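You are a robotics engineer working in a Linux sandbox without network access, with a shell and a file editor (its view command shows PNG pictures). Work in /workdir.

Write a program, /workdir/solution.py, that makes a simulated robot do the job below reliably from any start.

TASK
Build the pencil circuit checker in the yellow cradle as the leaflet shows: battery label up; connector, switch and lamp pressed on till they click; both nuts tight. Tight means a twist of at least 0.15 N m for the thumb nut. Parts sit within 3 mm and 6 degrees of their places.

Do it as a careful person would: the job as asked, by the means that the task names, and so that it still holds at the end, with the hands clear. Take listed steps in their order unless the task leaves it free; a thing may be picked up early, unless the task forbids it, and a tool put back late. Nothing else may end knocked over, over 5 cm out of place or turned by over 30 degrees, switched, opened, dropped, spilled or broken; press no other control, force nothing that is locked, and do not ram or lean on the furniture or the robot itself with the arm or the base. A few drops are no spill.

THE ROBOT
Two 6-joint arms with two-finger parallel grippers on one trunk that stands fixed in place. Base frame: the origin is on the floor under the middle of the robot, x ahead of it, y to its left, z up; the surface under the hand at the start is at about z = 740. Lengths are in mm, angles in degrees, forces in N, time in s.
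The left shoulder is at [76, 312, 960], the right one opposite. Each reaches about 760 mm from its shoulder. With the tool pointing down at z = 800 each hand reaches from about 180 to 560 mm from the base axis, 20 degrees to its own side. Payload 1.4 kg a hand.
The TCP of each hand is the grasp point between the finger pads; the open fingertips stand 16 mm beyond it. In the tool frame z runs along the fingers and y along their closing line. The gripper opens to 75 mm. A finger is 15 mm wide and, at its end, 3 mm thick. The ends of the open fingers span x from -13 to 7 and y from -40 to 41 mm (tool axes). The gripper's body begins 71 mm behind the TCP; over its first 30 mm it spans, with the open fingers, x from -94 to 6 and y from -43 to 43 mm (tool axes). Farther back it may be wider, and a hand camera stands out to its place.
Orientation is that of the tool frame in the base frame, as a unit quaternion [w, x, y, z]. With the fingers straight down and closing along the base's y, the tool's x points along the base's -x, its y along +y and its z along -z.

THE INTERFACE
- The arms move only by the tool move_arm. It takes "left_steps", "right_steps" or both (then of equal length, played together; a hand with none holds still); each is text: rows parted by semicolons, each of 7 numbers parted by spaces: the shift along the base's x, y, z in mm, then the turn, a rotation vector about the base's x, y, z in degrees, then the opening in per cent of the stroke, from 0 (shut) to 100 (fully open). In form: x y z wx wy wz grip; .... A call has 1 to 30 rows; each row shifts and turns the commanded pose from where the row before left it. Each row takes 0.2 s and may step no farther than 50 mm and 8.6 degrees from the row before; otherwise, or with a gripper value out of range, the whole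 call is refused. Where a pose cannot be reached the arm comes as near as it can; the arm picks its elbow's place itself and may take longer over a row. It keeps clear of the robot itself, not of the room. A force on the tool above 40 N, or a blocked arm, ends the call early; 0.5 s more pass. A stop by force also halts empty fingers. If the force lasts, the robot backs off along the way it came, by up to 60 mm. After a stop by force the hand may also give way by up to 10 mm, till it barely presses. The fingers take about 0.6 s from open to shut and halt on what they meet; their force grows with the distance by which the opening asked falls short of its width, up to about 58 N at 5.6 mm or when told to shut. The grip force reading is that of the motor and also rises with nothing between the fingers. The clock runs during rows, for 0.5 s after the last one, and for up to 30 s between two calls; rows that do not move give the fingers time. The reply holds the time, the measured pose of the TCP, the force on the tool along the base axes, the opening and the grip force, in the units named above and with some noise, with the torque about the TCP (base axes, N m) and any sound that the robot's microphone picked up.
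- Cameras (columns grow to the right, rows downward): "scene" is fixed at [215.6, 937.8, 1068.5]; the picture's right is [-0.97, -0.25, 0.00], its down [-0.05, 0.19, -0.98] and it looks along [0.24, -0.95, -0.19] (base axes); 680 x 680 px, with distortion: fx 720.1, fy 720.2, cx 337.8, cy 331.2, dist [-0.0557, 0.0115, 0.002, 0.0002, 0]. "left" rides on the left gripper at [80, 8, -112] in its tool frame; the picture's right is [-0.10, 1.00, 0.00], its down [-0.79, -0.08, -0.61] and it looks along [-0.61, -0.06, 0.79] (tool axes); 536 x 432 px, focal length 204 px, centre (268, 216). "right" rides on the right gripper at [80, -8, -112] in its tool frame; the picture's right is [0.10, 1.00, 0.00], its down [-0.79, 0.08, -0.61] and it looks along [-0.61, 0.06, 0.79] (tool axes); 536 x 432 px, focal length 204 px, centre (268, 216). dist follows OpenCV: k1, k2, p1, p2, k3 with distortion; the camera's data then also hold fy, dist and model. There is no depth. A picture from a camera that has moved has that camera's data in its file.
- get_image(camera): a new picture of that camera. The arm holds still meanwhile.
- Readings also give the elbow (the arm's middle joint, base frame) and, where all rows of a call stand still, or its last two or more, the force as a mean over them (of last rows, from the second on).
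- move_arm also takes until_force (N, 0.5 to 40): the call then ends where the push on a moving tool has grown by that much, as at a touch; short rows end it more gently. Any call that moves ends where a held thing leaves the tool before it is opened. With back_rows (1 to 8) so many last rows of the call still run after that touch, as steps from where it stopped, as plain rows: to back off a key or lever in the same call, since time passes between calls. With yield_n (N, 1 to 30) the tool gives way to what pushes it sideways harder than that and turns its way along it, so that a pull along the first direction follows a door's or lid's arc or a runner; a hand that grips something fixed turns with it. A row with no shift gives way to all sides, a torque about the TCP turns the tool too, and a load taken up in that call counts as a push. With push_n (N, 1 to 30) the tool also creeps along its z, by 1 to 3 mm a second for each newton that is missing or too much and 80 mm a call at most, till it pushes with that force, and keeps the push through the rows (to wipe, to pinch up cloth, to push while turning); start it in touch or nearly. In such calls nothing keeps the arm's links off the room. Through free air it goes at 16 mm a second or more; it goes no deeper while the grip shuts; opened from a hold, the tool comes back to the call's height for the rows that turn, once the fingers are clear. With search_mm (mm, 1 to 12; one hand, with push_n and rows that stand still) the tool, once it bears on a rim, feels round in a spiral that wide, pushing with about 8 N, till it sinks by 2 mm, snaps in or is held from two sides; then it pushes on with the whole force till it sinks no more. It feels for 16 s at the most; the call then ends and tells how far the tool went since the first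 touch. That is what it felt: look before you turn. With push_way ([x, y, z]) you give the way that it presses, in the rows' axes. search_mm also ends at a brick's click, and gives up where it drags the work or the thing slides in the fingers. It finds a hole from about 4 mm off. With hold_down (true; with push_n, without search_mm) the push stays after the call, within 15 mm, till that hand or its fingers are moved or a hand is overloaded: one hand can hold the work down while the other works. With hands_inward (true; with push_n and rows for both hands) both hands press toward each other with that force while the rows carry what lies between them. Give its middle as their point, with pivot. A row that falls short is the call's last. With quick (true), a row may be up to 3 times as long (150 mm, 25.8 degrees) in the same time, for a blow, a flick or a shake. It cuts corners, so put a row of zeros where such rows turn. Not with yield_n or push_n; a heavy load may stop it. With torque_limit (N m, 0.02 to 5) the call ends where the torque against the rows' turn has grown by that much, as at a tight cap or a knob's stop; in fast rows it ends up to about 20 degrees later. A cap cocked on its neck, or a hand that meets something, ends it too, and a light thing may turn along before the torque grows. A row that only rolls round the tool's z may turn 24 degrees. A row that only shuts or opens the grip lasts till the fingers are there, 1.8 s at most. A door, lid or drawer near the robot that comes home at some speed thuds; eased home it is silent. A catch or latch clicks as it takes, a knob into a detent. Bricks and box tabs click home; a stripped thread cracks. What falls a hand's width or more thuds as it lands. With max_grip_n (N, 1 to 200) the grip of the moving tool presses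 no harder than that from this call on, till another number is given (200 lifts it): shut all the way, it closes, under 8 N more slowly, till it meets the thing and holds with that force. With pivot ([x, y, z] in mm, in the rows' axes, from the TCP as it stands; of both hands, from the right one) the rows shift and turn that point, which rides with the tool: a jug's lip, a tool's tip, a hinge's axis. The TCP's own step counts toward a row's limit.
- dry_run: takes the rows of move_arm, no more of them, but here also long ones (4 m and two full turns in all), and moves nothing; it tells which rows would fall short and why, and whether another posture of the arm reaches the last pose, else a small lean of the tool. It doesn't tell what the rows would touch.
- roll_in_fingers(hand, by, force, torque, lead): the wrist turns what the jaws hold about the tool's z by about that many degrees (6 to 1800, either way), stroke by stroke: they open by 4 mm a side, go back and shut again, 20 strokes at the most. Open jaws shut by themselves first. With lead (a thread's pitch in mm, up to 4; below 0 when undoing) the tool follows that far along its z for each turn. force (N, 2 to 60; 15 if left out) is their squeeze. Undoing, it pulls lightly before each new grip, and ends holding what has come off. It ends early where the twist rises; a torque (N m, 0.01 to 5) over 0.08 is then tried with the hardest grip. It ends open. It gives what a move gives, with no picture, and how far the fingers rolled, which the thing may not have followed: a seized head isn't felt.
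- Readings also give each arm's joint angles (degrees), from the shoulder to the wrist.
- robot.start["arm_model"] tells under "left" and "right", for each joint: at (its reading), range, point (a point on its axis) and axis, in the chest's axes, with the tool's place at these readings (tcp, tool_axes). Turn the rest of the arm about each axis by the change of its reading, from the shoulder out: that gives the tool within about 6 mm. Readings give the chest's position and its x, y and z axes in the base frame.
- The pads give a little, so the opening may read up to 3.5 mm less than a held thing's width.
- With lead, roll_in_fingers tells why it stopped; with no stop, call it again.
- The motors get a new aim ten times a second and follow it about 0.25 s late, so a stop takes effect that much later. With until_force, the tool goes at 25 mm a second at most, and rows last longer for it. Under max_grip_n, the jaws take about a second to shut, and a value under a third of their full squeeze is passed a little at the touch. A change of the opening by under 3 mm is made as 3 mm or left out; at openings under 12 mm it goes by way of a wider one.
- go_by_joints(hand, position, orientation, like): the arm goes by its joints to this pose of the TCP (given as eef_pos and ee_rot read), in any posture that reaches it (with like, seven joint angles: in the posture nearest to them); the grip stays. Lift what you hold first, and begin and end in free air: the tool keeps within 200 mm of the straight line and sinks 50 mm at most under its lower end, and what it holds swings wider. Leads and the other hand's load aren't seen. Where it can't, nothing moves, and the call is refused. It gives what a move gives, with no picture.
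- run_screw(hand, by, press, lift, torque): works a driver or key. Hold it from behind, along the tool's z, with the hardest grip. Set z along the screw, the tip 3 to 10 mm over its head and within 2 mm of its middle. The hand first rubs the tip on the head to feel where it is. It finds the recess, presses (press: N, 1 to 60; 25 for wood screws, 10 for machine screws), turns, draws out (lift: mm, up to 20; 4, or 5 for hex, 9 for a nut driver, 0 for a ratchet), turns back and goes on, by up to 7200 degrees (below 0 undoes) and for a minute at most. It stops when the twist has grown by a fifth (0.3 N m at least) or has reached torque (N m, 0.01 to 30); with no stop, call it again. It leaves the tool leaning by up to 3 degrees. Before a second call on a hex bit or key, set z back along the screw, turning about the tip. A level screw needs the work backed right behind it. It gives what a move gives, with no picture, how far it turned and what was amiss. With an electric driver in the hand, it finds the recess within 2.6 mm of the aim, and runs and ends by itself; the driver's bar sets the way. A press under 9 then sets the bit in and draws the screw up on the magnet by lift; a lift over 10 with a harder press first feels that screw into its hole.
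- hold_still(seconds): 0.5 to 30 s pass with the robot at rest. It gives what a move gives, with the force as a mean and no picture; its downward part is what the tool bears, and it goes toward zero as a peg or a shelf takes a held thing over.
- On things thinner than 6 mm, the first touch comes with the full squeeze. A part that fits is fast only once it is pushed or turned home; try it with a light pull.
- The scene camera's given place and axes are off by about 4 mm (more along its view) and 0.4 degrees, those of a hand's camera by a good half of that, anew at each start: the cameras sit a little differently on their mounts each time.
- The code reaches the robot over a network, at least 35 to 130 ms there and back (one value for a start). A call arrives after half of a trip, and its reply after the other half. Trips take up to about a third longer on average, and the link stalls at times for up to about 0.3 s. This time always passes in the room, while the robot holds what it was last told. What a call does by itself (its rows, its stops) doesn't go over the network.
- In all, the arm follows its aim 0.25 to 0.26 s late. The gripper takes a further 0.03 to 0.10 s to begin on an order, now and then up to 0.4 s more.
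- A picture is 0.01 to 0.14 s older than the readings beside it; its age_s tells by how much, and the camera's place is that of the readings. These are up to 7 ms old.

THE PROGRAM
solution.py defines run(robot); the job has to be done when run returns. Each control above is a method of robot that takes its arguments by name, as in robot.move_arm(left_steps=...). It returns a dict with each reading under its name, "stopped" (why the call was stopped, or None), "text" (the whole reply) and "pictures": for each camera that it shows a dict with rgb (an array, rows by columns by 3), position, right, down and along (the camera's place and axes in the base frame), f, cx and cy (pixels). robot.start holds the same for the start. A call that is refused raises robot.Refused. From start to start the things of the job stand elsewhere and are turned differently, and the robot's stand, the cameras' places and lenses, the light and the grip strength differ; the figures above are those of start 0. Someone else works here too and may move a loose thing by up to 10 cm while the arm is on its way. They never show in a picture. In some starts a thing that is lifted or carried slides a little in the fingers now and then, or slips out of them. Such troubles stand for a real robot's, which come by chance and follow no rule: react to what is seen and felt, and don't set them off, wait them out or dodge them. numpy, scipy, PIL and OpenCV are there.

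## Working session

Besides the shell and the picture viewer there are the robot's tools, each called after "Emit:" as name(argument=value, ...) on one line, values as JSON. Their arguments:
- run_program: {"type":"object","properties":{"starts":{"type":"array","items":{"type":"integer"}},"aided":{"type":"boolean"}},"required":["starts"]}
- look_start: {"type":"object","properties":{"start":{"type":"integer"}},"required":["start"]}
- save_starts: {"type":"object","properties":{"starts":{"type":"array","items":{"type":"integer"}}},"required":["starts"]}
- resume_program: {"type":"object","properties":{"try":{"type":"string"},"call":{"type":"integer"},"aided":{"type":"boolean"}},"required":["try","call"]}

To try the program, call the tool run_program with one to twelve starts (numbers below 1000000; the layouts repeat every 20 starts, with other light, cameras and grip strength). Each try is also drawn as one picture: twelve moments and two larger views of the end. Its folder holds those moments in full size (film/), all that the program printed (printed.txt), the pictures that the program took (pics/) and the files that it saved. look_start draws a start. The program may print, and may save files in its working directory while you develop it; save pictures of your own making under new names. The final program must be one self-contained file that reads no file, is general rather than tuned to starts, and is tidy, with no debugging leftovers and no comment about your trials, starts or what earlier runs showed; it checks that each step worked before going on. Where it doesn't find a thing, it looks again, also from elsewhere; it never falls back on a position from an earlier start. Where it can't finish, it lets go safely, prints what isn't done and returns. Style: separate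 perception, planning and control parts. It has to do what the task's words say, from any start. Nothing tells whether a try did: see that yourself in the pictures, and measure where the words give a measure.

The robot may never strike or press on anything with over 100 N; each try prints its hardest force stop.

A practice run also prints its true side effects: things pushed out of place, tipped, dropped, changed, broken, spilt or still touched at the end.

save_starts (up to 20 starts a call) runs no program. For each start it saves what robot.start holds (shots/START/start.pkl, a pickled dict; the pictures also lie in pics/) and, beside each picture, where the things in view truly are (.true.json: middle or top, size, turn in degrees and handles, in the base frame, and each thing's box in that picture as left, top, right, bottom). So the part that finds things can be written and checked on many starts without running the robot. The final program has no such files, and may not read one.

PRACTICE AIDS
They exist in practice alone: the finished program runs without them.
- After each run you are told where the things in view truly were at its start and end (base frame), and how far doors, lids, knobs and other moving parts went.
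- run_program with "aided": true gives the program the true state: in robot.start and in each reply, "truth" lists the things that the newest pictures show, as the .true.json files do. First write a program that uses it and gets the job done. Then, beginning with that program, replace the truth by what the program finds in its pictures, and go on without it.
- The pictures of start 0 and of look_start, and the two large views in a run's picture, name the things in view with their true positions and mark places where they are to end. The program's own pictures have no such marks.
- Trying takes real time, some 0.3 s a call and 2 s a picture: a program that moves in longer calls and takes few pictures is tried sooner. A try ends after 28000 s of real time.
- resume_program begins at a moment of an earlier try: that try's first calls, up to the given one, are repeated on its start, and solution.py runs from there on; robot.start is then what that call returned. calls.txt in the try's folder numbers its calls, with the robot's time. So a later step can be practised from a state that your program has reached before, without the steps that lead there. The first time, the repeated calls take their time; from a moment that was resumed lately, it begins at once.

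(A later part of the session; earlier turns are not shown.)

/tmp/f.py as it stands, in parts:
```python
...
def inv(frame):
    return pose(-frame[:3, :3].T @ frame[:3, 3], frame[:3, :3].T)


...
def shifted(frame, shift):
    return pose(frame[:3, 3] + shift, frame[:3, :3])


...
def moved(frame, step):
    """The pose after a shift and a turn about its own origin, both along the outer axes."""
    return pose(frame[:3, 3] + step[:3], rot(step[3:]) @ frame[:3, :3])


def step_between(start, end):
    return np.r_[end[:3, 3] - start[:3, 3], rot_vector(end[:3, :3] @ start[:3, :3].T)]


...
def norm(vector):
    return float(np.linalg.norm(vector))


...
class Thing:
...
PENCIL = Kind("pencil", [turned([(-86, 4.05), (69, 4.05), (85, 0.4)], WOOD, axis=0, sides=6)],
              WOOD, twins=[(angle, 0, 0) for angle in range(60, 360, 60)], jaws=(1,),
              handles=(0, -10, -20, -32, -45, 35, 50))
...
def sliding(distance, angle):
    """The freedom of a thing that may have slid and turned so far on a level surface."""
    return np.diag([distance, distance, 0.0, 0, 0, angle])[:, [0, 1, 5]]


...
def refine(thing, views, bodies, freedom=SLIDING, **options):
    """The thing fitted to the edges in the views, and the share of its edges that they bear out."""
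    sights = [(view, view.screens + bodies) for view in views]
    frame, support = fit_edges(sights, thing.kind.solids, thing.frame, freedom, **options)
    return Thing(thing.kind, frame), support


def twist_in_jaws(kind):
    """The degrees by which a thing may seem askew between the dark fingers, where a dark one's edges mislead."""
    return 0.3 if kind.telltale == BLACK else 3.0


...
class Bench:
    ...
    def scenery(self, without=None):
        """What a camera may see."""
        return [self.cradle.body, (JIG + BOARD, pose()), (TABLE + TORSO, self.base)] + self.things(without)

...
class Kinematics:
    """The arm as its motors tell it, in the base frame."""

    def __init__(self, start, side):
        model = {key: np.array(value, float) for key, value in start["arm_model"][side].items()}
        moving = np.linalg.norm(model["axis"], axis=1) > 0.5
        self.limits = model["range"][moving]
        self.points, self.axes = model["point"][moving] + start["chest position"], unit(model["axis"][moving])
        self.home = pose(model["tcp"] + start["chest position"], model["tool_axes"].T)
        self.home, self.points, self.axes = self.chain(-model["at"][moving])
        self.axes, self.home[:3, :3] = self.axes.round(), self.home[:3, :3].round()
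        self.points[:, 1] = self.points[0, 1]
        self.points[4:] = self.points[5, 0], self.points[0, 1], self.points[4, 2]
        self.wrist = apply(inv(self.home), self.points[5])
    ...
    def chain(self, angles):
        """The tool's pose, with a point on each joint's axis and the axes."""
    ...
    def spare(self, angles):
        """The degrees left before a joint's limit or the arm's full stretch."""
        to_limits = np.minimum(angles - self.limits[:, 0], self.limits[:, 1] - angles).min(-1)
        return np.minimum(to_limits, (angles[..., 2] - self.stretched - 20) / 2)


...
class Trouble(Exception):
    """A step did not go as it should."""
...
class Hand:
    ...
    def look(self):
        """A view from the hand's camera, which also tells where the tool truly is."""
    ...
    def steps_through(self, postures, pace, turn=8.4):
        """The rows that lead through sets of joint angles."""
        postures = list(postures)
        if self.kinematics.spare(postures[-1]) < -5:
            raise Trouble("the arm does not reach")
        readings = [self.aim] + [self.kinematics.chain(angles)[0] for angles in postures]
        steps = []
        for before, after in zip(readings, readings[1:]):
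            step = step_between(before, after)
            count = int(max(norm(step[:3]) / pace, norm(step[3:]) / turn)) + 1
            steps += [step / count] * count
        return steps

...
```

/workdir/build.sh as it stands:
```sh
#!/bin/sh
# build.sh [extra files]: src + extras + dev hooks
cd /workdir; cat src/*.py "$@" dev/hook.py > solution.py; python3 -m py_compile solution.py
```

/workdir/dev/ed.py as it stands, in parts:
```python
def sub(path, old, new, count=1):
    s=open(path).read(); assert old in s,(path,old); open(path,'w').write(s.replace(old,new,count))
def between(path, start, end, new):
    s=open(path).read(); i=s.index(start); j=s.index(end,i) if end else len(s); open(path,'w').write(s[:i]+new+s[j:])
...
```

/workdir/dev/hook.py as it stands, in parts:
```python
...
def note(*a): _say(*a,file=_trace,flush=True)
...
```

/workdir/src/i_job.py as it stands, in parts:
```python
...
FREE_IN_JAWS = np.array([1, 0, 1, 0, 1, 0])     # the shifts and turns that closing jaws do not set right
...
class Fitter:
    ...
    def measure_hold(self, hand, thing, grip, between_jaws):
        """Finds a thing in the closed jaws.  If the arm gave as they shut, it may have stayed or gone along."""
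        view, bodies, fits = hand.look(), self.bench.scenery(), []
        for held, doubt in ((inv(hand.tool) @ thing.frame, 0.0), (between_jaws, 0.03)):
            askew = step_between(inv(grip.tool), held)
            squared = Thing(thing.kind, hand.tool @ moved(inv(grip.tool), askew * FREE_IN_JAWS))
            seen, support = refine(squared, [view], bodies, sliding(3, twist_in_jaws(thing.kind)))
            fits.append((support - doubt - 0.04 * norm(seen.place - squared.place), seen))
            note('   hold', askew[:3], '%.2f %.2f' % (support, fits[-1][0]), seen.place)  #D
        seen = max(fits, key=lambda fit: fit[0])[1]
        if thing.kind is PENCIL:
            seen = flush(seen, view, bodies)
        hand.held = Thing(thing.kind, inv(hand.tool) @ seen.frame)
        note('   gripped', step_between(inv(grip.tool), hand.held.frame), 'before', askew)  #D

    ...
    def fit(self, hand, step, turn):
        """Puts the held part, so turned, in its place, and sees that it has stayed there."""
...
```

```bash
cd /workdir; cat > dev/e1.py <<'E'
exec(open('/workdir/dev/ed.py').read())
sub(A,'''        return np.minimum(to_limits, (angles[..., 2] - self.stretched - 20) / 2)
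''','''        return np.minimum(to_limits, (angles[..., 2] - self.stretched - self.LEAST_BEND) / 2)

    def unstretched(self, angles):
        """The angles with the wrist drawn in if need be, as the arm sags after it has been nearly straight."""
        return angles + max(0.0, self.stretched + self.LEAST_BEND - angles[2]) * np.array([0, -0.5, 1, -0.5, 0, 0])
''')
sub(A,'''    """The arm as its motors tell it, in the base frame."""

''','''    """The arm as its motors tell it, in the base frame."""

    LEAST_BEND = 20.0

''')
sub(H,'''        readings = [self.aim] + [self.kinematics.chain(angles)[0] for angles in postures]
''','''        readings = [self.aim] + [self.kinematics.chain(self.kinematics.unstretched(angles))[0] for angles in postures]
''')
between(J,'''        view, bodies, fits = hand.look(), self.bench.scenery(), []
''','''        if thing.kind is PENCIL:
            seen = flush''','''        view, bodies, freedom, fits = hand.look(), self.bench.scenery(), sliding(3, twist_in_jaws(thing.kind)), []
        for held, doubt in ((inv(hand.tool) @ thing.frame, 0.0), (between_jaws, 0.03)):
            askew = step_between(inv(grip.tool), held)
            squared = Thing(thing.kind, hand.tool @ moved(inv(grip.tool), askew * FREE_IN_JAWS))
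            seen, support = refine(squared, [view], bodies, freedom)
            fits.append((support - doubt - 0.04 * norm(seen.place - squared.place), support, seen))
            note('   hold', askew[:3], '%.2f %.2f' % (support, fits[-1][0]), seen.place)  #D
        _, support, seen = max(fits, key=lambda fit: fit[0])
        for jump in (2, 4):
            sprung = Thing(thing.kind, shifted(seen.frame, -jump * view.camera[:3, 1]))
            if refine(sprung, [view], bodies, freedom)[1] > max(1.7 * support, 0.3):
                raise Trouble(f"the {thing.kind.name} has jumped in the closing jaws")
''')
E
cat dev/ed.py | head -20; python3 dev/e1.py; grep -n "def measure_hold" -A24 src/i_job.py; ./final.sh /tmp/f.py
```

```text
def sub(path, old, new, count=1):
    s=open(path).read(); assert old in s,(path,old); open(path,'w').write(s.replace(old,new,count))
def between(path, start, end, new):
    s=open(path).read(); i=s.index(start); j=s.index(end,i) if end else len(s); open(path,'w').write(s[:i]+new+s[j:])
G,M,V,D,F,W,A,P,H,J=('/workdir/src/'+n+'.py' for n in 'a_geom b_models c_view d_mat e_find e_world f_arm g_plan h_hand i_job'.split())
195:    def measure_hold(self, hand, thing, grip, between_jaws):
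196-        """Finds a thing in the closed jaws.  If the arm gave as they shut, it may have stayed or gone along."""
197-        view, bodies, freedom, fits = hand.look(), self.bench.scenery(), sliding(3, twist_in_jaws(thing.kind)), []
198-        for held, doubt in ((inv(hand.tool) @ thing.frame, 0.0), (between_jaws, 0.03)):
199-            askew = step_between(inv(grip.tool), held)
200-            squared = Thing(thing.kind, hand.tool @ moved(inv(grip.tool), askew * FREE_IN_JAWS))
201-            seen, support = refine(squared, [view], bodies, freedom)
202-            fits.append((support - doubt - 0.04 * norm(seen.place - squared.place), support, seen))
203-            note('   hold', askew[:3], '%.2f %.2f' % (support, fits[-1][0]), seen.place)  #D
204-        _, support, seen = max(fits, key=lambda fit: fit[0])
205-        for jump in (2, 4):
206-            sprung = Thing(thing.kind, shifted(seen.frame, -jump * view.camera[:3, 1]))
207-            if refine(sprung, [view], bodies, freedom)[1] > max(1.7 * support, 0.3):
208-                raise Trouble(f"the {thing.kind.name} has jumped in the closing jaws")
209-        if thing.kind is PENCIL:
210-            seen = flush(seen, view, bodies)
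211-        hand.held = Thing(thing.kind, inv(hand.tool) @ seen.frame)
212-        note('   gripped', step_between(inv(grip.tool), hand.held.frame), 'before', askew)  #D
213-
214-    def watch(self, hand, seat=None):
215-        """The pose of the held thing, or of the empty tool, from a new picture.  A seat is measured too."""
216-        view = hand.look()
217-        if not hand.held:
218-            return hand.tool
219-        thing = Thing(hand.held.kind, hand.load)
2319 lines
undefined []
unused []
unused attr set()
```

```bash
cd /workdir; ./build.sh
```

```text
(no output)
```

Emit:
run_program(starts=[303,320,321,323,326,327,328,331,332,334,337,339], aided=true)

```text
start 303: the program ran to its end; ended at 1111 s after 689 calls; force stops 0; side effects: none; picture: runs/029_start303/film.png
truly, at the start (base frame, mm): kit battery middle [524.0, 160.0, 761.0], turned -90.0 degrees; probe pencil middle [473.0, 80.0, 769.0], turned -1.0 degrees; probe pencil middle [473.0, 30.0, 769.0], turned -1.0 degrees; clamp bar middle [523.0, -2.0, 756.0], turned -49.0 degrees; clamp bar middle [456.0, -187.0, 756.0], turned -93.0 degrees; battery connector middle [425.0, 160.0, 759.0], turned -90.0 degrees; thumb nut middle [369.0, -181.0, 759.0], turned -32.0 degrees; thumb nut middle [339.0, -275.0, 759.0], turned 166.0 degrees; plug-in switch middle [645.0, -353.0, 750.0], turned -94.0 degrees; plug-in lamp middle [479.0, -361.0, 767.0], turned 141.0 degrees; grey school sock middle [362.0, 464.0, 748.0], its own corners (two of the hem, then the upper outer ends) [[397.0, 605.0, 749.0], [296.0, 470.0, 749.0], [372.0, 312.0, 750.0], [421.0, 340.0, 751.0]], the middle of its top edge [367.0, 492.0, 745.0], 100% lying open; sock tray middle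 [400.0, 463.0, 746.0], turned -90.0 degrees; checker cradle middle [454.0, -95.0, 773.0], turned -90.0 degrees; grey school sock middle [446.0, 464.0, 748.0], its own corners (two of the hem, then the upper outer ends) [[481.0, 605.0, 749.0], [380.0, 470.0, 749.0], [456.0, 312.0, 750.0], [505.0, 340.0, 751.0]], the middle of its top edge [451.0, 492.0, 745.0], 100% lying open; green work board middle [475.0, -95.0, 755.0], turned -90.0 degrees; pink wiping cloth middle [626.0, 408.0, 766.0], its own corners [[661.0, 320.0, 753.0], [649.0, 391.0, 745.0], [591.0, 531.0, 786.0], [664.0, 349.0, 777.0]], 24% lying open
truly, at the end (base frame, mm): kit battery middle [473.0, -96.0, 766.0], turned -90.0 degrees; probe pencil middle [506.0, -73.0, 771.0], turned 176.0 degrees; probe pencil middle [505.0, -119.0, 771.0], turned 175.0 degrees; clamp bar middle [432.0, -95.0, 779.0], turned -91.0 degrees; clamp bar middle [525.0, -97.0, 779.0], turned -91.0 degrees; battery connector middle [503.0, -96.0, 766.0], turned -90.0 degrees; thumb nut middle [431.0, -95.0, 790.0], turned 112.0 degrees; thumb nut middle [525.0, -96.0, 790.0], turned 124.0 degrees; plug-in switch middle [387.0, -80.0, 772.0], turned -90.0 degrees; plug-in lamp middle [387.0, -110.0, 775.0], turned -90.0 degrees; grey school sock middle [362.0, 464.0, 748.0], its own corners (two of the hem, then the upper outer ends) [[397.0, 605.0, 749.0], [296.0, 470.0, 749.0], [372.0, 312.0, 750.0], [421.0, 340.0, 751.0]], the middle of its top edge [367.0, 492.0, 745.0], 100% lying open; sock tray middle [400.0, 463.0, 746.0], turned -90.0 degrees; grey school sock middle [446.0, 464.0, 748.0], its own corners (two of the hem, then the upper outer ends) [[481.0, 605.0, 749.0], [380.0, 470.0, 749.0], [456.0, 312.0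, 750.0], [505.0, 340.0, 751.0]], the middle of its top edge [451.0, 492.0, 745.0], 100% lying open; pink wiping cloth middle [626.0, 408.0, 766.0], its own corners [[661.0, 320.0, 753.0], [649.0, 391.0, 745.0], [591.0, 531.0, 786.0], [664.0, 349.0, 777.0]], 24% lying open; washing tray middle [645.0, 463.0, 757.0], turned -90.0 degrees; checker cradle middle [454.0, -95.0, 773.0], turned -90.0 degrees
The circuit checker is built.

start 320: the program ran to its end; ended at 1556 s after 1078 calls; force stops 0; side effects: none; picture: runs/029_start320/film.png
truly, at the start (base frame, mm): kit battery middle [574.0, 310.0, 761.0], turned -90.0 degrees; probe pencil middle [523.0, 230.0, 769.0], turned 0.0 degrees; probe pencil middle [523.0, 180.0, 769.0], turned 0.0 degrees; clamp bar middle [608.0, 148.0, 756.0], turned -160.0 degrees; clamp bar middle [571.0, -27.0, 756.0], turned 120.0 degrees; battery connector middle [475.0, 310.0, 759.0], turned -90.0 degrees; thumb nut middle [379.0, -13.0, 759.0], turned -135.0 degrees; thumb nut middle [390.0, -134.0, 759.0], turned 63.0 degrees; plug-in switch middle [441.0, -254.0, 765.0], turned 122.0 degrees; plug-in lamp middle [572.0, -270.0, 767.0], turned -27.0 degrees; checker cradle middle [503.0, 55.0, 773.0], turned -90.0 degrees; green work board middle [525.0, 55.0, 755.0], turned -90.0 degrees
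truly, at the end (base frame, mm): kit battery middle [525.0, 55.0, 766.0], turned -90.0 degrees; probe pencil middle [557.0, 78.0, 771.0], turned 166.0 degrees; probe pencil middle [556.0, 32.0, 771.0], turned 169.0 degrees; clamp bar middle [482.0, 56.0, 779.0], turned 89.0 degrees; clamp bar middle [576.0, 54.0, 779.0], turned 91.0 degrees; battery connector middle [554.0, 55.0, 766.0], turned -90.0 degrees; thumb nut middle [482.0, 56.0, 790.0], turned 49.0 degrees; thumb nut middle [576.0, 55.0, 790.0], turned 59.0 degrees; plug-in switch middle [438.0, 71.0, 772.0], turned 90.0 degrees; plug-in lamp middle [438.0, 41.0, 775.0], turned 90.0 degrees; grey school sock middle [412.0, 614.0, 748.0], its own corners (two of the hem, then the upper outer ends) [[447.0, 755.0, 749.0], [346.0, 620.0, 749.0], [422.0, 462.0, 750.0], [471.0, 490.0, 751.0]], the middle of its top edge [417.0, 642.0, 745.0], 100% lying open; sock tray middle [450.0, 613.0, 746.0], turned -90.0 degrees; grey school sock middle [496.0, 614.0, 748.0], its own corners (two of the hem, then the upper outer ends) [[531.0, 755.0, 749.0], [430.0, 620.0, 749.0], [506.0, 462.0, 750.0], [555.0, 490.0, 751.0]], the middle of its top edge [501.0, 642.0, 745.0], 100% lying open
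switch: the switch is not where it was
switch: it keeps catching on the way down
The circuit checker is built.

start 321: the program ran to its end; ended at 859 s after 619 calls; force stops 0; side effects: none; picture: runs/029_start321/film.png
truly, at the start (base frame, mm): kit battery middle [474.0, 210.0, 761.0], turned -90.0 degrees; probe pencil middle [423.0, 130.0, 769.0], turned -6.0 degrees; probe pencil middle [423.0, 80.0, 769.0], turned -6.0 degrees; clamp bar middle [552.0, -90.0, 756.0], turned 104.0 degrees; clamp bar middle [506.0, 115.0, 756.0], turned -170.0 degrees; battery connector middle [375.0, 210.0, 759.0], turned -90.0 degrees; thumb nut middle [557.0, 19.0, 759.0], turned 63.0 degrees; thumb nut middle [360.0, -210.0, 759.0], turned 90.0 degrees; plug-in switch middle [526.0, -267.0, 765.0], turned 137.0 degrees; plug-in lamp middle [348.0, -358.0, 767.0], turned 167.0 degrees; checker cradle middle [403.0, -45.0, 773.0], turned -90.0 degrees; grey school sock middle [312.0, 514.0, 748.0], its own corners (two of the hem, then the upper outer ends) [[347.0, 655.0, 749.0], [246.0, 520.0, 749.0], [322.0, 362.0, 750.0], [371.0, 390.0, 751.0]], the middle of its top edge [317.0, 542.0, 745.0], 100% lying open; green work board middle [425.0, -45.0, 755.0], turned -90.0 degrees; sock tray middle [350.0, 513.0, 746.0], turned -90.0 degrees; grey school sock middle [396.0, 514.0, 748.0], its own corners (two of the hem, then the upper outer ends) [[431.0, 655.0, 749.0], [330.0, 520.0, 749.0], [406.0, 362.0, 750.0], [455.0, 390.0, 751.0]], the middle of its top edge [401.0, 542.0, 745.0], 100% lying open; pink wiping cloth middle [576.0, 458.0, 766.0], its own corners [[611.0, 370.0, 753.0], [599.0, 441.0, 745.0], [541.0, 581.0, 786.0],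 [614.0, 399.0, 777.0]], 24% lying open
truly, at the end (base frame, mm): kit battery middle [423.0, -45.0, 766.0], turned -90.0 degrees; probe pencil middle [455.0, -22.0, 771.0], turned -179.0 degrees; probe pencil middle [455.0, -68.0, 771.0], turned -179.0 degrees; clamp bar middle [381.0, -44.0, 779.0], turned 89.0 degrees; clamp bar middle [475.0, -45.0, 779.0], turned 90.0 degrees; battery connector middle [453.0, -45.0, 766.0], turned -90.0 degrees; thumb nut middle [475.0, -45.0, 790.0], turned 34.0 degrees; thumb nut middle [381.0, -45.0, 790.0], turned 104.0 degrees; plug-in switch middle [337.0, -29.0, 772.0], turned -90.0 degrees; plug-in lamp middle [337.0, -60.0, 775.0], turned -90.0 degrees; grey school sock middle [312.0, 514.0, 748.0], its own corners (two of the hem, then the upper outer ends) [[347.0, 655.0, 749.0], [246.0, 520.0, 749.0], [322.0, 362.0, 750.0], [371.0, 390.0, 751.0]], the middle of its top edge [317.0, 542.0, 745.0], 100% lying open; sock tray middle [350.0, 513.0, 746.0], turned -90.0 degrees; grey school sock middle [396.0, 514.0, 748.0], its own corners (two of the hem, then the upper outer ends) [[431.0, 655.0, 749.0], [330.0, 520.0, 749.0], [406.0, 362.0, 750.0], [455.0, 390.0, 751.0]], the middle of its top edge [401.0, 542.0, 745.0], 100% lying open; pink wiping cloth middle [576.0, 458.0, 766.0], its own corners [[611.0, 370.0, 753.0], [599.0, 441.0, 745.0], [541.0, 581.0, 786.0], [614.0, 399.0, 777.0]], 24% lying open; washing tray middle [595.0, 513.0, 757.0], turned -90.0 degrees; checker cradle middle [404.0, -45.0, 773.0], turned -90.0 degrees
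The circuit checker is built.

start 323: the program ran to its end; ended at 1244 s after 823 calls; force stops 0; side effects: none; picture: runs/029_start323/film.png
truly, at the start (base frame, mm): kit battery middle [524.0, 160.0, 761.0], turned -90.0 degrees; probe pencil middle [473.0, 80.0, 769.0], turned -1.0 degrees; probe pencil middle [473.0, 30.0, 769.0], turned -1.0 degrees; clamp bar middle [523.0, -2.0, 756.0], turned -49.0 degrees; clamp bar middle [456.0, -187.0, 756.0], turned -93.0 degrees; battery connector middle [425.0, 160.0, 759.0], turned -90.0 degrees; thumb nut middle [369.0, -181.0, 759.0], turned -32.0 degrees; thumb nut middle [339.0, -275.0, 759.0], turned 166.0 degrees; plug-in switch middle [645.0, -353.0, 750.0], turned -94.0 degrees; plug-in lamp middle [479.0, -361.0, 767.0], turned 141.0 degrees; grey school sock middle [362.0, 464.0, 748.0], its own corners (two of the hem, then the upper outer ends) [[397.0, 605.0, 749.0], [296.0, 470.0, 749.0], [372.0, 312.0, 750.0], [421.0, 340.0, 751.0]], the middle of its top edge [367.0, 492.0, 745.0], 100% lying open; sock tray middle [400.0, 463.0, 746.0], turned -90.0 degrees; grey school sock middle [446.0, 464.0, 748.0], its own corners (two of the hem, then the upper outer ends) [[481.0, 605.0, 749.0], [380.0, 470.0, 749.0], [456.0, 312.0, 750.0], [505.0, 340.0, 751.0]], the middle of its top edge [451.0, 492.0, 745.0], 100% lying open; checker cradle middle [454.0, -95.0, 773.0], turned -90.0 degrees; green work board middle [475.0, -95.0, 755.0], turned -90.0 degrees; pink wiping cloth middle [626.0, 408.0, 766.0], its own corners [[661.0, 320.0, 753.0], [649.0, 391.0, 745.0], [591.0, 531.0, 786.0], [664.0, 349.0, 777.0]], 24% lying open
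truly, at the end (base frame, mm): kit battery middle [474.0, -96.0, 766.0], turned -90.0 degrees; probe pencil middle [506.0, -73.0, 771.0], turned 173.0 degrees; probe pencil middle [506.0, -119.0, 771.0], turned 172.0 degrees; clamp bar middle [432.0, -96.0, 779.0], turned -90.0 degrees; clamp bar middle [526.0, -97.0, 779.0], turned -90.0 degrees; battery connector middle [503.0, -96.0, 766.0], turned -90.0 degrees; thumb nut middle [432.0, -96.0, 790.0], turned -57.0 degrees; thumb nut middle [526.0, -96.0, 790.0], turned -20.0 degrees; plug-in switch middle [388.0, -81.0, 772.0], turned -90.0 degrees; plug-in lamp middle [388.0, -111.0, 775.0], turned -90.0 degrees; sock tray middle [400.0, 463.0, 746.0], turned -90.0 degrees; grey school sock middle [446.0, 464.0, 748.0], its own corners (two of the hem, then the upper outer ends) [[481.0, 605.0, 749.0], [380.0, 470.0, 749.0], [456.0, 312.0, 750.0], [505.0, 340.0, 751.0]], the middle of its top edge [451.0, 492.0, 745.0], 100% lying open; pink wiping cloth middle [626.0, 408.0, 766.0], its own corners [[661.0, 320.0, 753.0], [649.0, 391.0, 745.0], [591.0, 531.0, 786.0], [664.0, 349.0, 777.0]], 24% lying open; washing tray middle [645.0, 463.0, 757.0], turned -90.0 degrees; checker cradle middle [454.0, -96.0, 773.0], turned -90.0 degrees
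connector: stopped in row 6 (left hand): the held thing left the tool; the commanded pose is now the measured one
The circuit checker is built.

start 326: the program ran to its end; ended at 887 s after 432 calls; force stops 0; side effects: none; picture: runs/029_start326/film.png
truly, at the start (base frame, mm): kit battery middle [474.0, 260.0, 761.0], turned -90.0 degrees; probe pencil middle [423.0, 180.0, 769.0], turned -2.0 degrees; probe pencil middle [423.0, 130.0, 769.0], turned -2.0 degrees; clamp bar middle [558.0, 45.0, 756.0], turned -77.0 degrees; clamp bar middle [514.0, -69.0, 756.0], turned -26.0 degrees; battery connector middle [375.0, 260.0, 759.0], turned -90.0 degrees; thumb nut middle [281.0, 36.0, 759.0], turned 85.0 degrees; thumb nut middle [280.0, -171.0, 759.0], turned -114.0 degrees; plug-in switch middle [454.0, -320.0, 765.0], turned 93.0 degrees; plug-in lamp middle [521.0, -244.0, 767.0], turned -42.0 degrees; checker cradle middle [403.0, 5.0, 773.0], turned -90.0 degrees; green work board middle [425.0, 5.0, 755.0], turned -90.0 degrees
truly, at the end (base frame, mm): kit battery middle [423.0, 5.0, 766.0], turned -90.0 degrees; probe pencil middle [423.0, 180.0, 769.0], turned 3.0 degrees; probe pencil middle [423.0, 130.0, 769.0], turned 3.0 degrees; clamp bar middle [558.0, 45.0, 756.0], turned -77.0 degrees; clamp bar middle [514.0, -69.0, 756.0], turned -26.0 degrees; battery connector middle [455.0, 5.0, 765.0], turned -90.0 degrees; thumb nut middle [281.0, 36.0, 759.0], turned 85.0 degrees; thumb nut middle [280.0, -171.0, 759.0], turned -114.0 degrees; plug-in switch middle [454.0, -320.0, 765.0], turned 93.0 degrees; plug-in lamp middle [521.0, -244.0, 767.0], turned -42.0 degrees; grey school sock middle [312.0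, 564.0, 748.0], its own corners (two of the hem, then the upper outer ends) [[347.0, 706.0, 749.0], [246.0, 570.0, 749.0], [322.0, 412.0, 750.0], [371.0, 440.0, 751.0]], the middle of its top edge [316.0, 592.0, 745.0], 100% lying open; sock tray middle [350.0, 563.0, 746.0], turned -90.0 degrees; grey school sock middle [396.0, 564.0, 748.0], its own corners (two of the hem, then the upper outer ends) [[431.0, 706.0, 749.0], [330.0, 570.0, 749.0], [406.0, 412.0, 750.0], [455.0, 440.0, 751.0]], the middle of its top edge [400.0, 592.0, 745.0], 100% lying open; washing tray middle [595.0, 563.0, 757.0], turned -90.0 degrees
battery: stopped in row 16 (left hand): the held thing left the tool; the commanded pose is now the measured one
connector: stopped in row 13 (left hand): the held thing left the tool; the commanded pose is now the measured one
connector: stopped in row 13 (left hand): the held thing left the tool; the commanded pose is now the measured one
connector: stopped in row 27 (left hand): the held thing left the tool; the commanded pose is now the measured one
connector: stopped in row 10 (right hand): the held thing left the tool; the commanded pose is now the measured one
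connector: the arm does not reach
connector: the connector is not where it was
Stopped: the connector could not be fitted.  Not done: connector, right pencil, left pencil, far clamp bar, near clamp bar, near thumb nut, far thumb nut, switch, lamp

start 327: the program ran to its end; ended at 897 s after 595 calls; force stops 0; side effects: none; picture: runs/029_start327/film.png
truly, at the start (base frame, mm): kit battery middle [474.0, 210.0, 761.0], turned -90.0 degrees; probe pencil middle [423.0, 130.0, 769.0], turned -2.0 degrees; probe pencil middle [423.0, 80.0, 769.0], turned -2.0 degrees; clamp bar middle [529.0, 82.0, 756.0], turned -173.0 degrees; clamp bar middle [380.0, -163.0, 756.0], turned -48.0 degrees; battery connector middle [375.0, 210.0, 759.0], turned -90.0 degrees; thumb nut middle [555.0, -65.0, 759.0], turned 61.0 degrees; thumb nut middle [392.0, -223.0, 759.0], turned 175.0 degrees; plug-in switch middle [355.0, -322.0, 765.0], turned 156.0 degrees; plug-in lamp middle [448.0, -347.0, 767.0], turned -78.0 degrees; grey school sock middle [312.0, 514.0, 748.0], its own corners (two of the hem, then the upper outer ends) [[347.0, 655.0, 749.0], [246.0, 520.0, 749.0], [322.0, 362.0, 750.0], [371.0, 390.0, 751.0]], the middle of its top edge [317.0, 542.0, 745.0], 100% lying open; sock tray middle [350.0, 513.0, 746.0], turned -90.0 degrees; grey school sock middle [396.0, 514.0, 748.0], its own corners (two of the hem, then the upper outer ends) [[431.0, 655.0, 749.0], [330.0, 520.0, 749.0], [406.0, 362.0, 750.0], [455.0, 390.0, 751.0]], the middle of its top edge [401.0, 542.0, 745.0], 100% lying open; checker cradle middle [403.0, -45.0, 773.0], turned -90.0 degrees; green work board middle [425.0, -45.0, 755.0], turned -90.0 degrees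; pink wiping cloth middle [576.0, 458.0, 766.0], its own corners [[611.0, 370.0, 753.0], [599.0, 441.0, 745.0], [541.0, 581.0, 786.0], [614.0, 399.0, 777.0]], 24% lying open
truly, at the end (base frame, mm): kit battery middle [423.0, -46.0, 766.0], turned -91.0 degrees; probe pencil middle [456.0, -23.0, 771.0], turned 175.0 degrees; probe pencil middle [455.0, -69.0, 771.0], turned 171.0 degrees; clamp bar middle [475.0, -47.0, 779.0], turned 89.0 degrees; clamp bar middle [381.0, -45.0, 779.0], turned -91.0 degrees; battery connector middle [452.0, -46.0, 766.0], turned -91.0 degrees; thumb nut middle [475.0, -46.0, 790.0], turned 103.0 degrees; thumb nut middle [381.0, -45.0, 790.0], turned -13.0 degrees; plug-in switch middle [337.0, -30.0, 772.0], turned -91.0 degrees; plug-in lamp middle [337.0, -60.0, 775.0], turned 89.0 degrees; grey school sock middle [312.0, 514.0, 748.0], its own corners (two of the hem, then the upper outer ends) [[347.0, 655.0, 749.0], [246.0, 520.0, 749.0], [322.0, 362.0, 750.0], [371.0, 390.0, 751.0]], the middle of its top edge [317.0, 542.0, 745.0], 100% lying open; sock tray middle [350.0, 513.0, 746.0], turned -90.0 degrees; grey school sock middle [396.0, 514.0, 748.0], its own corners (two of the hem, then the upper outer ends) [[431.0, 655.0, 749.0], [330.0, 520.0, 749.0], [406.0, 362.0, 750.0], [455.0, 390.0, 751.0]], the middle of its top edge [401.0, 542.0, 745.0], 100% lying open; pink wiping cloth middle [576.0, 458.0, 766.0], its own corners [[611.0, 370.0, 753.0], [599.0, 441.0, 745.0], [541.0, 581.0, 786.0], [614.0, 399.0, 777.0]], 24% lying open; washing tray middle [595.0, 513.0, 757.0], turned -90.0 degrees; blue wiping cloth middle [595.0, 600.0, 762.0], its own corners [[639.0, 583.0, 745.0], [583.0, 509.0, 746.0],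 [580.0, 638.0, 775.0], [653.0, 686.0, 757.0]], 24% lying open
The circuit checker is built.

start 328: the program ran to its end; ended at 808 s after 521 calls; force stops 0; side effects: none; picture: runs/029_start328/film.png
truly, at the start (base frame, mm): kit battery middle [424.0, 210.0, 761.0], turned -90.0 degrees; probe pencil middle [373.0, 130.0, 769.0], turned -1.0 degrees; probe pencil middle [373.0, 80.0, 769.0], turned -1.0 degrees; clamp bar middle [407.0, 125.0, 756.0], turned 98.0 degrees; clamp bar middle [479.0, 8.0, 756.0], turned -116.0 degrees; battery connector middle [325.0, 210.0, 759.0], turned -90.0 degrees; thumb nut middle [442.0, -158.0, 759.0], turned 114.0 degrees; thumb nut middle [267.0, -230.0, 759.0], turned 137.0 degrees; plug-in switch middle [291.0, -336.0, 765.0], turned 80.0 degrees; plug-in lamp middle [513.0, -309.0, 767.0], turned -60.0 degrees; checker cradle middle [354.0, -45.0, 773.0], turned -90.0 degrees; green work board middle [375.0, -45.0, 755.0], turned -90.0 degrees; circuit checker leaflet middle [656.0, -87.0, 873.0], turned -87.0 degrees
truly, at the end (base frame, mm): kit battery middle [373.0, -45.0, 766.0], turned -91.0 degrees; probe pencil middle [405.0, -23.0, 771.0], turned -171.0 degrees; probe pencil middle [404.0, -69.0, 771.0], turned -163.0 degrees; clamp bar middle [425.0, -46.0, 779.0], turned 89.0 degrees; clamp bar middle [331.0, -45.0, 779.0], turned 89.0 degrees; battery connector middle [403.0, -46.0, 766.0], turned -91.0 degrees; thumb nut middle [331.0, -45.0, 790.0], turned 109.0 degrees; thumb nut middle [425.0, -46.0, 790.0], turned 160.0 degrees; plug-in switch middle [287.0, -29.0, 772.0], turned 89.0 degrees; plug-in lamp middle [287.0, -59.0, 775.0], turned 89.0 degrees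; grey school sock middle [262.0, 514.0, 748.0], its own corners (two of the hem, then the upper outer ends) [[297.0, 655.0, 749.0], [196.0, 520.0, 749.0], [272.0, 362.0, 750.0], [321.0, 390.0, 751.0]], the middle of its top edge [267.0, 542.0, 745.0], 100% lying open; sock tray middle [300.0, 513.0, 746.0], turned -90.0 degrees; grey school sock middle [346.0, 514.0, 748.0], its own corners (two of the hem, then the upper outer ends) [[381.0, 655.0, 749.0], [280.0, 520.0, 749.0], [356.0, 362.0, 750.0], [405.0, 390.0, 751.0]], the middle of its top edge [351.0, 542.0, 745.0], 100% lying open; pink wiping cloth middle [526.0, 458.0, 766.0], its own corners [[561.0, 370.0, 753.0], [549.0, 441.0, 745.0], [491.0, 581.0, 786.0], [564.0, 399.0, 777.0]], 24% lying open; washing tray middle [545.0, 513.0, 757.0], turned -90.0 degrees; blue wiping cloth middle [545.0, 600.0, 762.0], its own corners [[589.0, 583.0, 745.0], [533.0, 509.0, 746.0], [530.0, 638.0, 775.0], [603.0, 686.0, 757.0]], 24% lying open
The circuit checker is built.

start 331: the program ran to its end; ended at 894 s after 621 calls; force stops 0; side effects: none; picture: runs/029_start331/film.png
truly, at the start (base frame, mm): kit battery middle [474.0, 210.0, 761.0], turned -90.0 degrees; probe pencil middle [423.0, 130.0, 769.0], turned -5.0 degrees; probe pencil middle [423.0, 80.0, 769.0], turned -5.0 degrees; clamp bar middle [511.0, -158.0, 756.0], turned -148.0 degrees; clamp bar middle [505.0, 98.0, 756.0], turned 96.0 degrees; battery connector middle [375.0, 210.0, 759.0], turned -90.0 degrees; thumb nut middle [533.0, 17.0, 759.0], turned -127.0 degrees; thumb nut middle [317.0, -199.0, 759.0], turned -124.0 degrees; plug-in switch middle [459.0, -304.0, 765.0], turned -112.0 degrees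; plug-in lamp middle [538.0, -338.0, 767.0], turned 75.0 degrees; checker cradle middle [403.0, -45.0, 773.0], turned -90.0 degrees; green work board middle [425.0, -45.0, 755.0], turned -90.0 degrees; circuit checker leaflet middle [707.0, -55.0, 873.0], turned -89.0 degrees; grey school sock middle [312.0, 514.0, 748.0], its own corners (two of the hem, then the upper outer ends) [[347.0, 655.0, 749.0], [246.0, 520.0, 749.0], [322.0, 362.0, 750.0], [371.0, 390.0, 751.0]], the middle of its top edge [317.0, 542.0, 745.0], 100% lying open; grey school sock middle [396.0, 514.0, 748.0], its own corners (two of the hem, then the upper outer ends) [[431.0, 655.0, 749.0], [330.0, 520.0, 749.0], [406.0, 362.0, 750.0], [455.0, 390.0, 751.0]], the middle of its top edge [401.0, 542.0, 745.0], 100% lying open; sock tray middle [350.0, 513.0, 746.0], turned -90.0 degrees
truly, at the end (base frame, mm): kit battery middle [423.0, -45.0, 766.0], turned -90.0 degrees; probe pencil middle [455.0, -23.0, 771.0], turned -179.0 degrees; probe pencil middle [455.0, -69.0, 771.0], turned -178.0 degrees; clamp bar middle [475.0, -46.0, 779.0], turned -91.0 degrees; clamp bar middle [381.0, -45.0, 779.0], turned 90.0 degrees; battery connector middle [452.0, -45.0, 766.0], turned -90.0 degrees; thumb nut middle [381.0, -45.0, 790.0], turned -157.0 degrees; thumb nut middle [475.0, -46.0, 790.0], turned 35.0 degrees; plug-in switch middle [337.0, -30.0, 772.0], turned -90.0 degrees; plug-in lamp middle [337.0, -60.0, 774.0], turned -90.0 degrees; sock tray middle [350.0, 513.0, 746.0], turned -90.0 degrees; grey school sock middle [396.0, 514.0, 748.0], its own corners (two of the hem, then the upper outer ends) [[431.0, 655.0, 749.0], [330.0, 520.0, 749.0], [406.0, 362.0, 750.0], [455.0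, 390.0, 751.0]], the middle of its top edge [401.0, 542.0, 745.0], 100% lying open; washing tray middle [595.0, 513.0, 757.0], turned -90.0 degrees
The circuit checker is built.

start 332: the program ran to its end; ended at 873 s after 540 calls; force stops 0; side effects: none; picture: runs/029_start332/film.png
truly, at the start (base frame, mm): kit battery middle [374.0, 310.0, 761.0], turned -90.0 degrees; probe pencil middle [323.0, 230.0, 769.0], turned 0.0 degrees; probe pencil middle [323.0, 180.0, 769.0], turned 0.0 degrees; clamp bar middle [371.0, 131.0, 756.0], turned 16.0 degrees; clamp bar middle [426.0, 60.0, 756.0], turned -95.0 degrees; battery connector middle [275.0, 310.0, 759.0], turned -90.0 degrees; thumb nut middle [219.0, -81.0, 759.0], turned 22.0 degrees; thumb nut middle [344.0, -106.0, 759.0], turned -15.0 degrees; plug-in switch middle [428.0, -210.0, 765.0], turned 131.0 degrees; plug-in lamp middle [471.0, -188.0, 767.0], turned -150.0 degrees; checker cradle middle [303.0, 55.0, 773.0], turned -90.0 degrees; green work board middle [325.0, 55.0, 755.0], turned -90.0 degrees; circuit checker leaflet middle [636.0, 21.0, 873.0], turned -94.0 degrees
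truly, at the end (base frame, mm): kit battery middle [323.0, 55.0, 766.0], turned -90.0 degrees; probe pencil middle [355.0, 32.0, 771.0], turned 176.0 degrees; probe pencil middle [355.0, 78.0, 771.0], turned 177.0 degrees; clamp bar middle [375.0, 54.0, 779.0], turned 89.0 degrees; clamp bar middle [281.0, 54.0, 779.0], turned -91.0 degrees; battery connector middle [353.0, 54.0, 766.0], turned -90.0 degrees; thumb nut middle [281.0, 55.0, 790.0], turned -85.0 degrees; thumb nut middle [375.0, 55.0, 790.0], turned 138.0 degrees; plug-in switch middle [237.0, 70.0, 772.0], turned -90.0 degrees; plug-in lamp middle [237.0, 40.0, 775.0], turned -90.0 degrees; grey school sock middle [296.0, 614.0, 748.0], its own corners (two of the hem, then the upper outer ends) [[331.0, 756.0, 749.0], [230.0, 620.0, 749.0], [306.0, 462.0, 750.0], [355.0, 490.0, 751.0]], the middle of its top edge [300.0, 642.0, 745.0], 100% lying open; grey school sock middle [212.0, 614.0, 748.0], its own corners (two of the hem, then the upper outer ends) [[247.0, 756.0, 749.0], [146.0, 620.0, 749.0], [222.0, 462.0, 750.0], [271.0, 490.0, 751.0]], the middle of its top edge [216.0, 642.0, 745.0], 100% lying open; sock tray middle [250.0, 613.0, 746.0], turned -90.0 degrees; pink wiping cloth middle [476.0, 559.0, 766.0], its own corners [[510.0, 471.0, 753.0], [499.0, 541.0, 745.0], [441.0, 681.0, 786.0], [514.0, 499.0, 777.0]], 24% lying open; shirt tub middle [540.0, -555.0, 775.0], turned 0.0 degrees; orange t-shirt middle [559.0, -541.0, 779.0], its own corners (two of the hem, then the upper outer ends) [[619.0, -517.0, 745.0], [568.0, -564.0, 745.0], [451.0, -530.0, 745.0], [535.0, -502.0, 745.0]], the middle of its top edge [543.0, -519.0, 820.0], 17% lying open
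The circuit checker is built.

start 334: the program ran to its end; ended at 1150 s after 717 calls; force stops 0; side effects: none; picture: runs/029_start334/film.png
truly, at the start (base frame, mm): kit battery middle [524.0, 260.0, 761.0], turned -90.0 degrees; probe pencil middle [473.0, 180.0, 769.0], turned -1.0 degrees; probe pencil middle [473.0, 130.0, 769.0], turned -1.0 degrees; clamp bar middle [568.0, 53.0, 756.0], turned -82.0 degrees; clamp bar middle [356.0, -93.0, 756.0], turned -34.0 degrees; battery connector middle [425.0, 260.0, 759.0], turned -90.0 degrees; thumb nut middle [343.0, -16.0, 759.0], turned -168.0 degrees; thumb nut middle [360.0, -147.0, 759.0], turned 58.0 degrees; plug-in switch middle [377.0, -279.0, 765.0], turned -178.0 degrees; plug-in lamp middle [496.0, -304.0, 767.0], turned 18.0 degrees; grey school sock middle [362.0, 564.0, 748.0], its own corners (two of the hem, then the upper outer ends) [[397.0, 705.0, 749.0], [296.0, 570.0, 749.0], [372.0, 412.0, 750.0], [421.0, 440.0, 751.0]], the middle of its top edge [367.0, 592.0, 745.0], 100% lying open; sock tray middle [400.0, 563.0, 746.0], turned -90.0 degrees; checker cradle middle [453.0, 5.0, 773.0], turned -90.0 degrees; grey school sock middle [446.0, 564.0, 748.0], its own corners (two of the hem, then the upper outer ends) [[481.0, 705.0, 749.0], [380.0, 570.0, 749.0], [456.0, 412.0, 750.0], [505.0, 440.0, 751.0]], the middle of its top edge [451.0, 592.0, 745.0], 100% lying open; green work board middle [475.0, 5.0, 755.0], turned -90.0 degrees; pink wiping cloth middle [626.0, 508.0, 766.0], its own corners [[661.0, 420.0, 753.0], [649.0, 491.0, 745.0], [591.0, 631.0, 786.0], [664.0, 449.0, 777.0]], 24% lying open
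truly, at the end (base frame, mm): kit battery middle [473.0, 4.0, 766.0], turned -90.0 degrees; probe pencil middle [506.0, 27.0, 771.0], turned 176.0 degrees; probe pencil middle [505.0, -19.0, 771.0], turned 176.0 degrees; clamp bar middle [431.0, 5.0, 779.0], turned -92.0 degrees; clamp bar middle [525.0, 4.0, 779.0], turned -88.0 degrees; battery connector middle [503.0, 4.0, 766.0], turned -90.0 degrees; thumb nut middle [525.0, 5.0, 790.0], turned 143.0 degrees; thumb nut middle [431.0, 5.0, 790.0], turned -144.0 degrees; plug-in switch middle [387.0, 20.0, 772.0], turned -90.0 degrees; plug-in lamp middle [387.0, -10.0, 775.0], turned 90.0 degrees; grey school sock middle [362.0, 564.0, 748.0], its own corners (two of the hem, then the upper outer ends) [[397.0, 705.0, 749.0], [296.0, 570.0, 749.0], [372.0, 412.0, 750.0], [421.0, 440.0, 751.0]], the middle of its top edge [367.0, 592.0, 745.0], 100% lying open; sock tray middle [400.0, 563.0, 746.0], turned -90.0 degrees; grey school sock middle [446.0, 564.0, 748.0], its own corners (two of the hem, then the upper outer ends) [[481.0, 705.0, 749.0], [380.0, 570.0, 749.0], [456.0, 412.0, 750.0], [505.0, 440.0, 751.0]], the middle of its top edge [451.0, 592.0, 745.0], 100% lying open; pink wiping cloth middle [626.0, 508.0, 766.0], its own corners [[661.0, 420.0, 753.0], [649.0, 491.0, 745.0], [591.0, 631.0, 786.0], [664.0, 449.0, 777.0]], 24% lying open
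The circuit checker is built.

start 337: the program ran to its end; ended at 850 s after 547 calls; force stops 0; side effects: none; picture: runs/029_start337/film.png
truly, at the start (base frame, mm): kit battery middle [424.0, 210.0, 761.0], turned -90.0 degrees; probe pencil middle [373.0, 130.0, 769.0], turned -1.0 degrees; probe pencil middle [373.0, 80.0, 769.0], turned -1.0 degrees; clamp bar middle [498.0, -65.0, 756.0], turned 154.0 degrees; clamp bar middle [503.0, 17.0, 756.0], turned -110.0 degrees; battery connector middle [325.0, 210.0, 759.0], turned -90.0 degrees; thumb nut middle [390.0, -163.0, 759.0], turned -140.0 degrees; thumb nut middle [243.0, -200.0, 759.0], turned -111.0 degrees; plug-in switch middle [453.0, -316.0, 765.0], turned -95.0 degrees; plug-in lamp middle [404.0, -392.0, 756.0], turned -23.0 degrees; checker cradle middle [354.0, -45.0, 773.0], turned -90.0 degrees; green work board middle [375.0, -45.0, 755.0], turned -90.0 degrees; circuit checker leaflet middle [681.0, -101.0, 873.0], turned -89.0 degrees
truly, at the end (base frame, mm): kit battery middle [373.0, -45.0, 766.0], turned -91.0 degrees; probe pencil middle [404.0, -69.0, 771.0], turned 175.0 degrees; probe pencil middle [405.0, -23.0, 771.0], turned 176.0 degrees; clamp bar middle [424.0, -46.0, 779.0], turned -91.0 degrees; clamp bar middle [331.0, -44.0, 779.0], turned 89.0 degrees; battery connector middle [402.0, -46.0, 766.0], turned -91.0 degrees; thumb nut middle [331.0, -45.0, 790.0], turned 24.0 degrees; thumb nut middle [425.0, -46.0, 790.0], turned 37.0 degrees; plug-in switch middle [287.0, -29.0, 772.0], turned -91.0 degrees; plug-in lamp middle [287.0, -59.0, 775.0], turned -91.0 degrees; sock tray middle [300.0, 513.0, 746.0], turned -90.0 degrees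; washing tray middle [545.0, 513.0, 757.0], turned -90.0 degrees; orange t-shirt middle [609.0, -641.0, 779.0], its own corners (two of the hem, then the upper outer ends) [[669.0, -616.0, 745.0], [618.0, -664.0, 745.0], [501.0, -630.0, 745.0], [585.0, -602.0, 745.0]], the middle of its top edge [593.0, -619.0, 820.0], 17% lying open; shirt tub middle [590.0, -655.0, 775.0], turned 0.0 degrees; checker cradle middle [353.0, -45.0, 773.0], turned -91.0 degrees; green work board middle [375.0, -45.0, 755.0], turned -90.0 degrees
The circuit checker is built.

start 339: the program ran to its end; ended at 719 s after 483 calls; force stops 0; side effects: none; picture: runs/029_start339/film.png
truly, at the start (base frame, mm): kit battery middle [424.0, 210.0, 761.0], turned -90.0 degrees; probe pencil middle [373.0, 130.0, 769.0], turned -4.0 degrees; probe pencil middle [373.0, 80.0, 769.0], turned -4.0 degrees; clamp bar middle [250.0, -178.0, 756.0], turned -11.0 degrees; clamp bar middle [507.0, -166.0, 756.0], turned -123.0 degrees; battery connector middle [325.0, 210.0, 759.0], turned -90.0 degrees; thumb nut middle [494.0, 51.0, 759.0], turned -80.0 degrees; thumb nut middle [327.0, -207.0, 759.0], turned 47.0 degrees; plug-in switch middle [276.0, -363.0, 765.0], turned 100.0 degrees; plug-in lamp middle [266.0, -270.0, 767.0], turned 10.0 degrees; checker cradle middle [354.0, -45.0, 773.0], turned -90.0 degrees; green work board middle [375.0, -45.0, 755.0], turned -90.0 degrees; circuit checker leaflet middle [688.0, -63.0, 873.0], turned -101.0 degrees
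truly, at the end (base frame, mm): kit battery middle [373.0, -45.0, 766.0], turned -90.0 degrees; probe pencil middle [405.0, -22.0, 771.0], turned 179.0 degrees; probe pencil middle [405.0, -68.0, 771.0], turned 179.0 degrees; clamp bar middle [331.0, -45.0, 779.0], turned -90.0 degrees; clamp bar middle [425.0, -45.0, 779.0], turned -90.0 degrees; battery connector middle [403.0, -45.0, 766.0], turned -90.0 degrees; thumb nut middle [425.0, -45.0, 790.0], turned -126.0 degrees; thumb nut middle [331.0, -45.0, 790.0], turned -146.0 degrees; plug-in switch middle [287.0, -30.0, 772.0], turned -90.0 degrees; plug-in lamp middle [287.0, -60.0, 774.0], turned 90.0 degrees; sock tray middle [300.0, 513.0, 746.0], turned -90.0 degrees; pink wiping cloth middle [526.0, 459.0, 766.0], its own corners [[560.0, 371.0, 753.0], [549.0, 441.0, 745.0], [491.0, 581.0, 786.0], [564.0, 399.0, 777.0]], 24% lying open; washing tray middle [545.0, 513.0, 757.0], turned -90.0 degrees; checker cradle middle [354.0, -45.0, 773.0], turned -90.0 degrees
The circuit checker is built.
```

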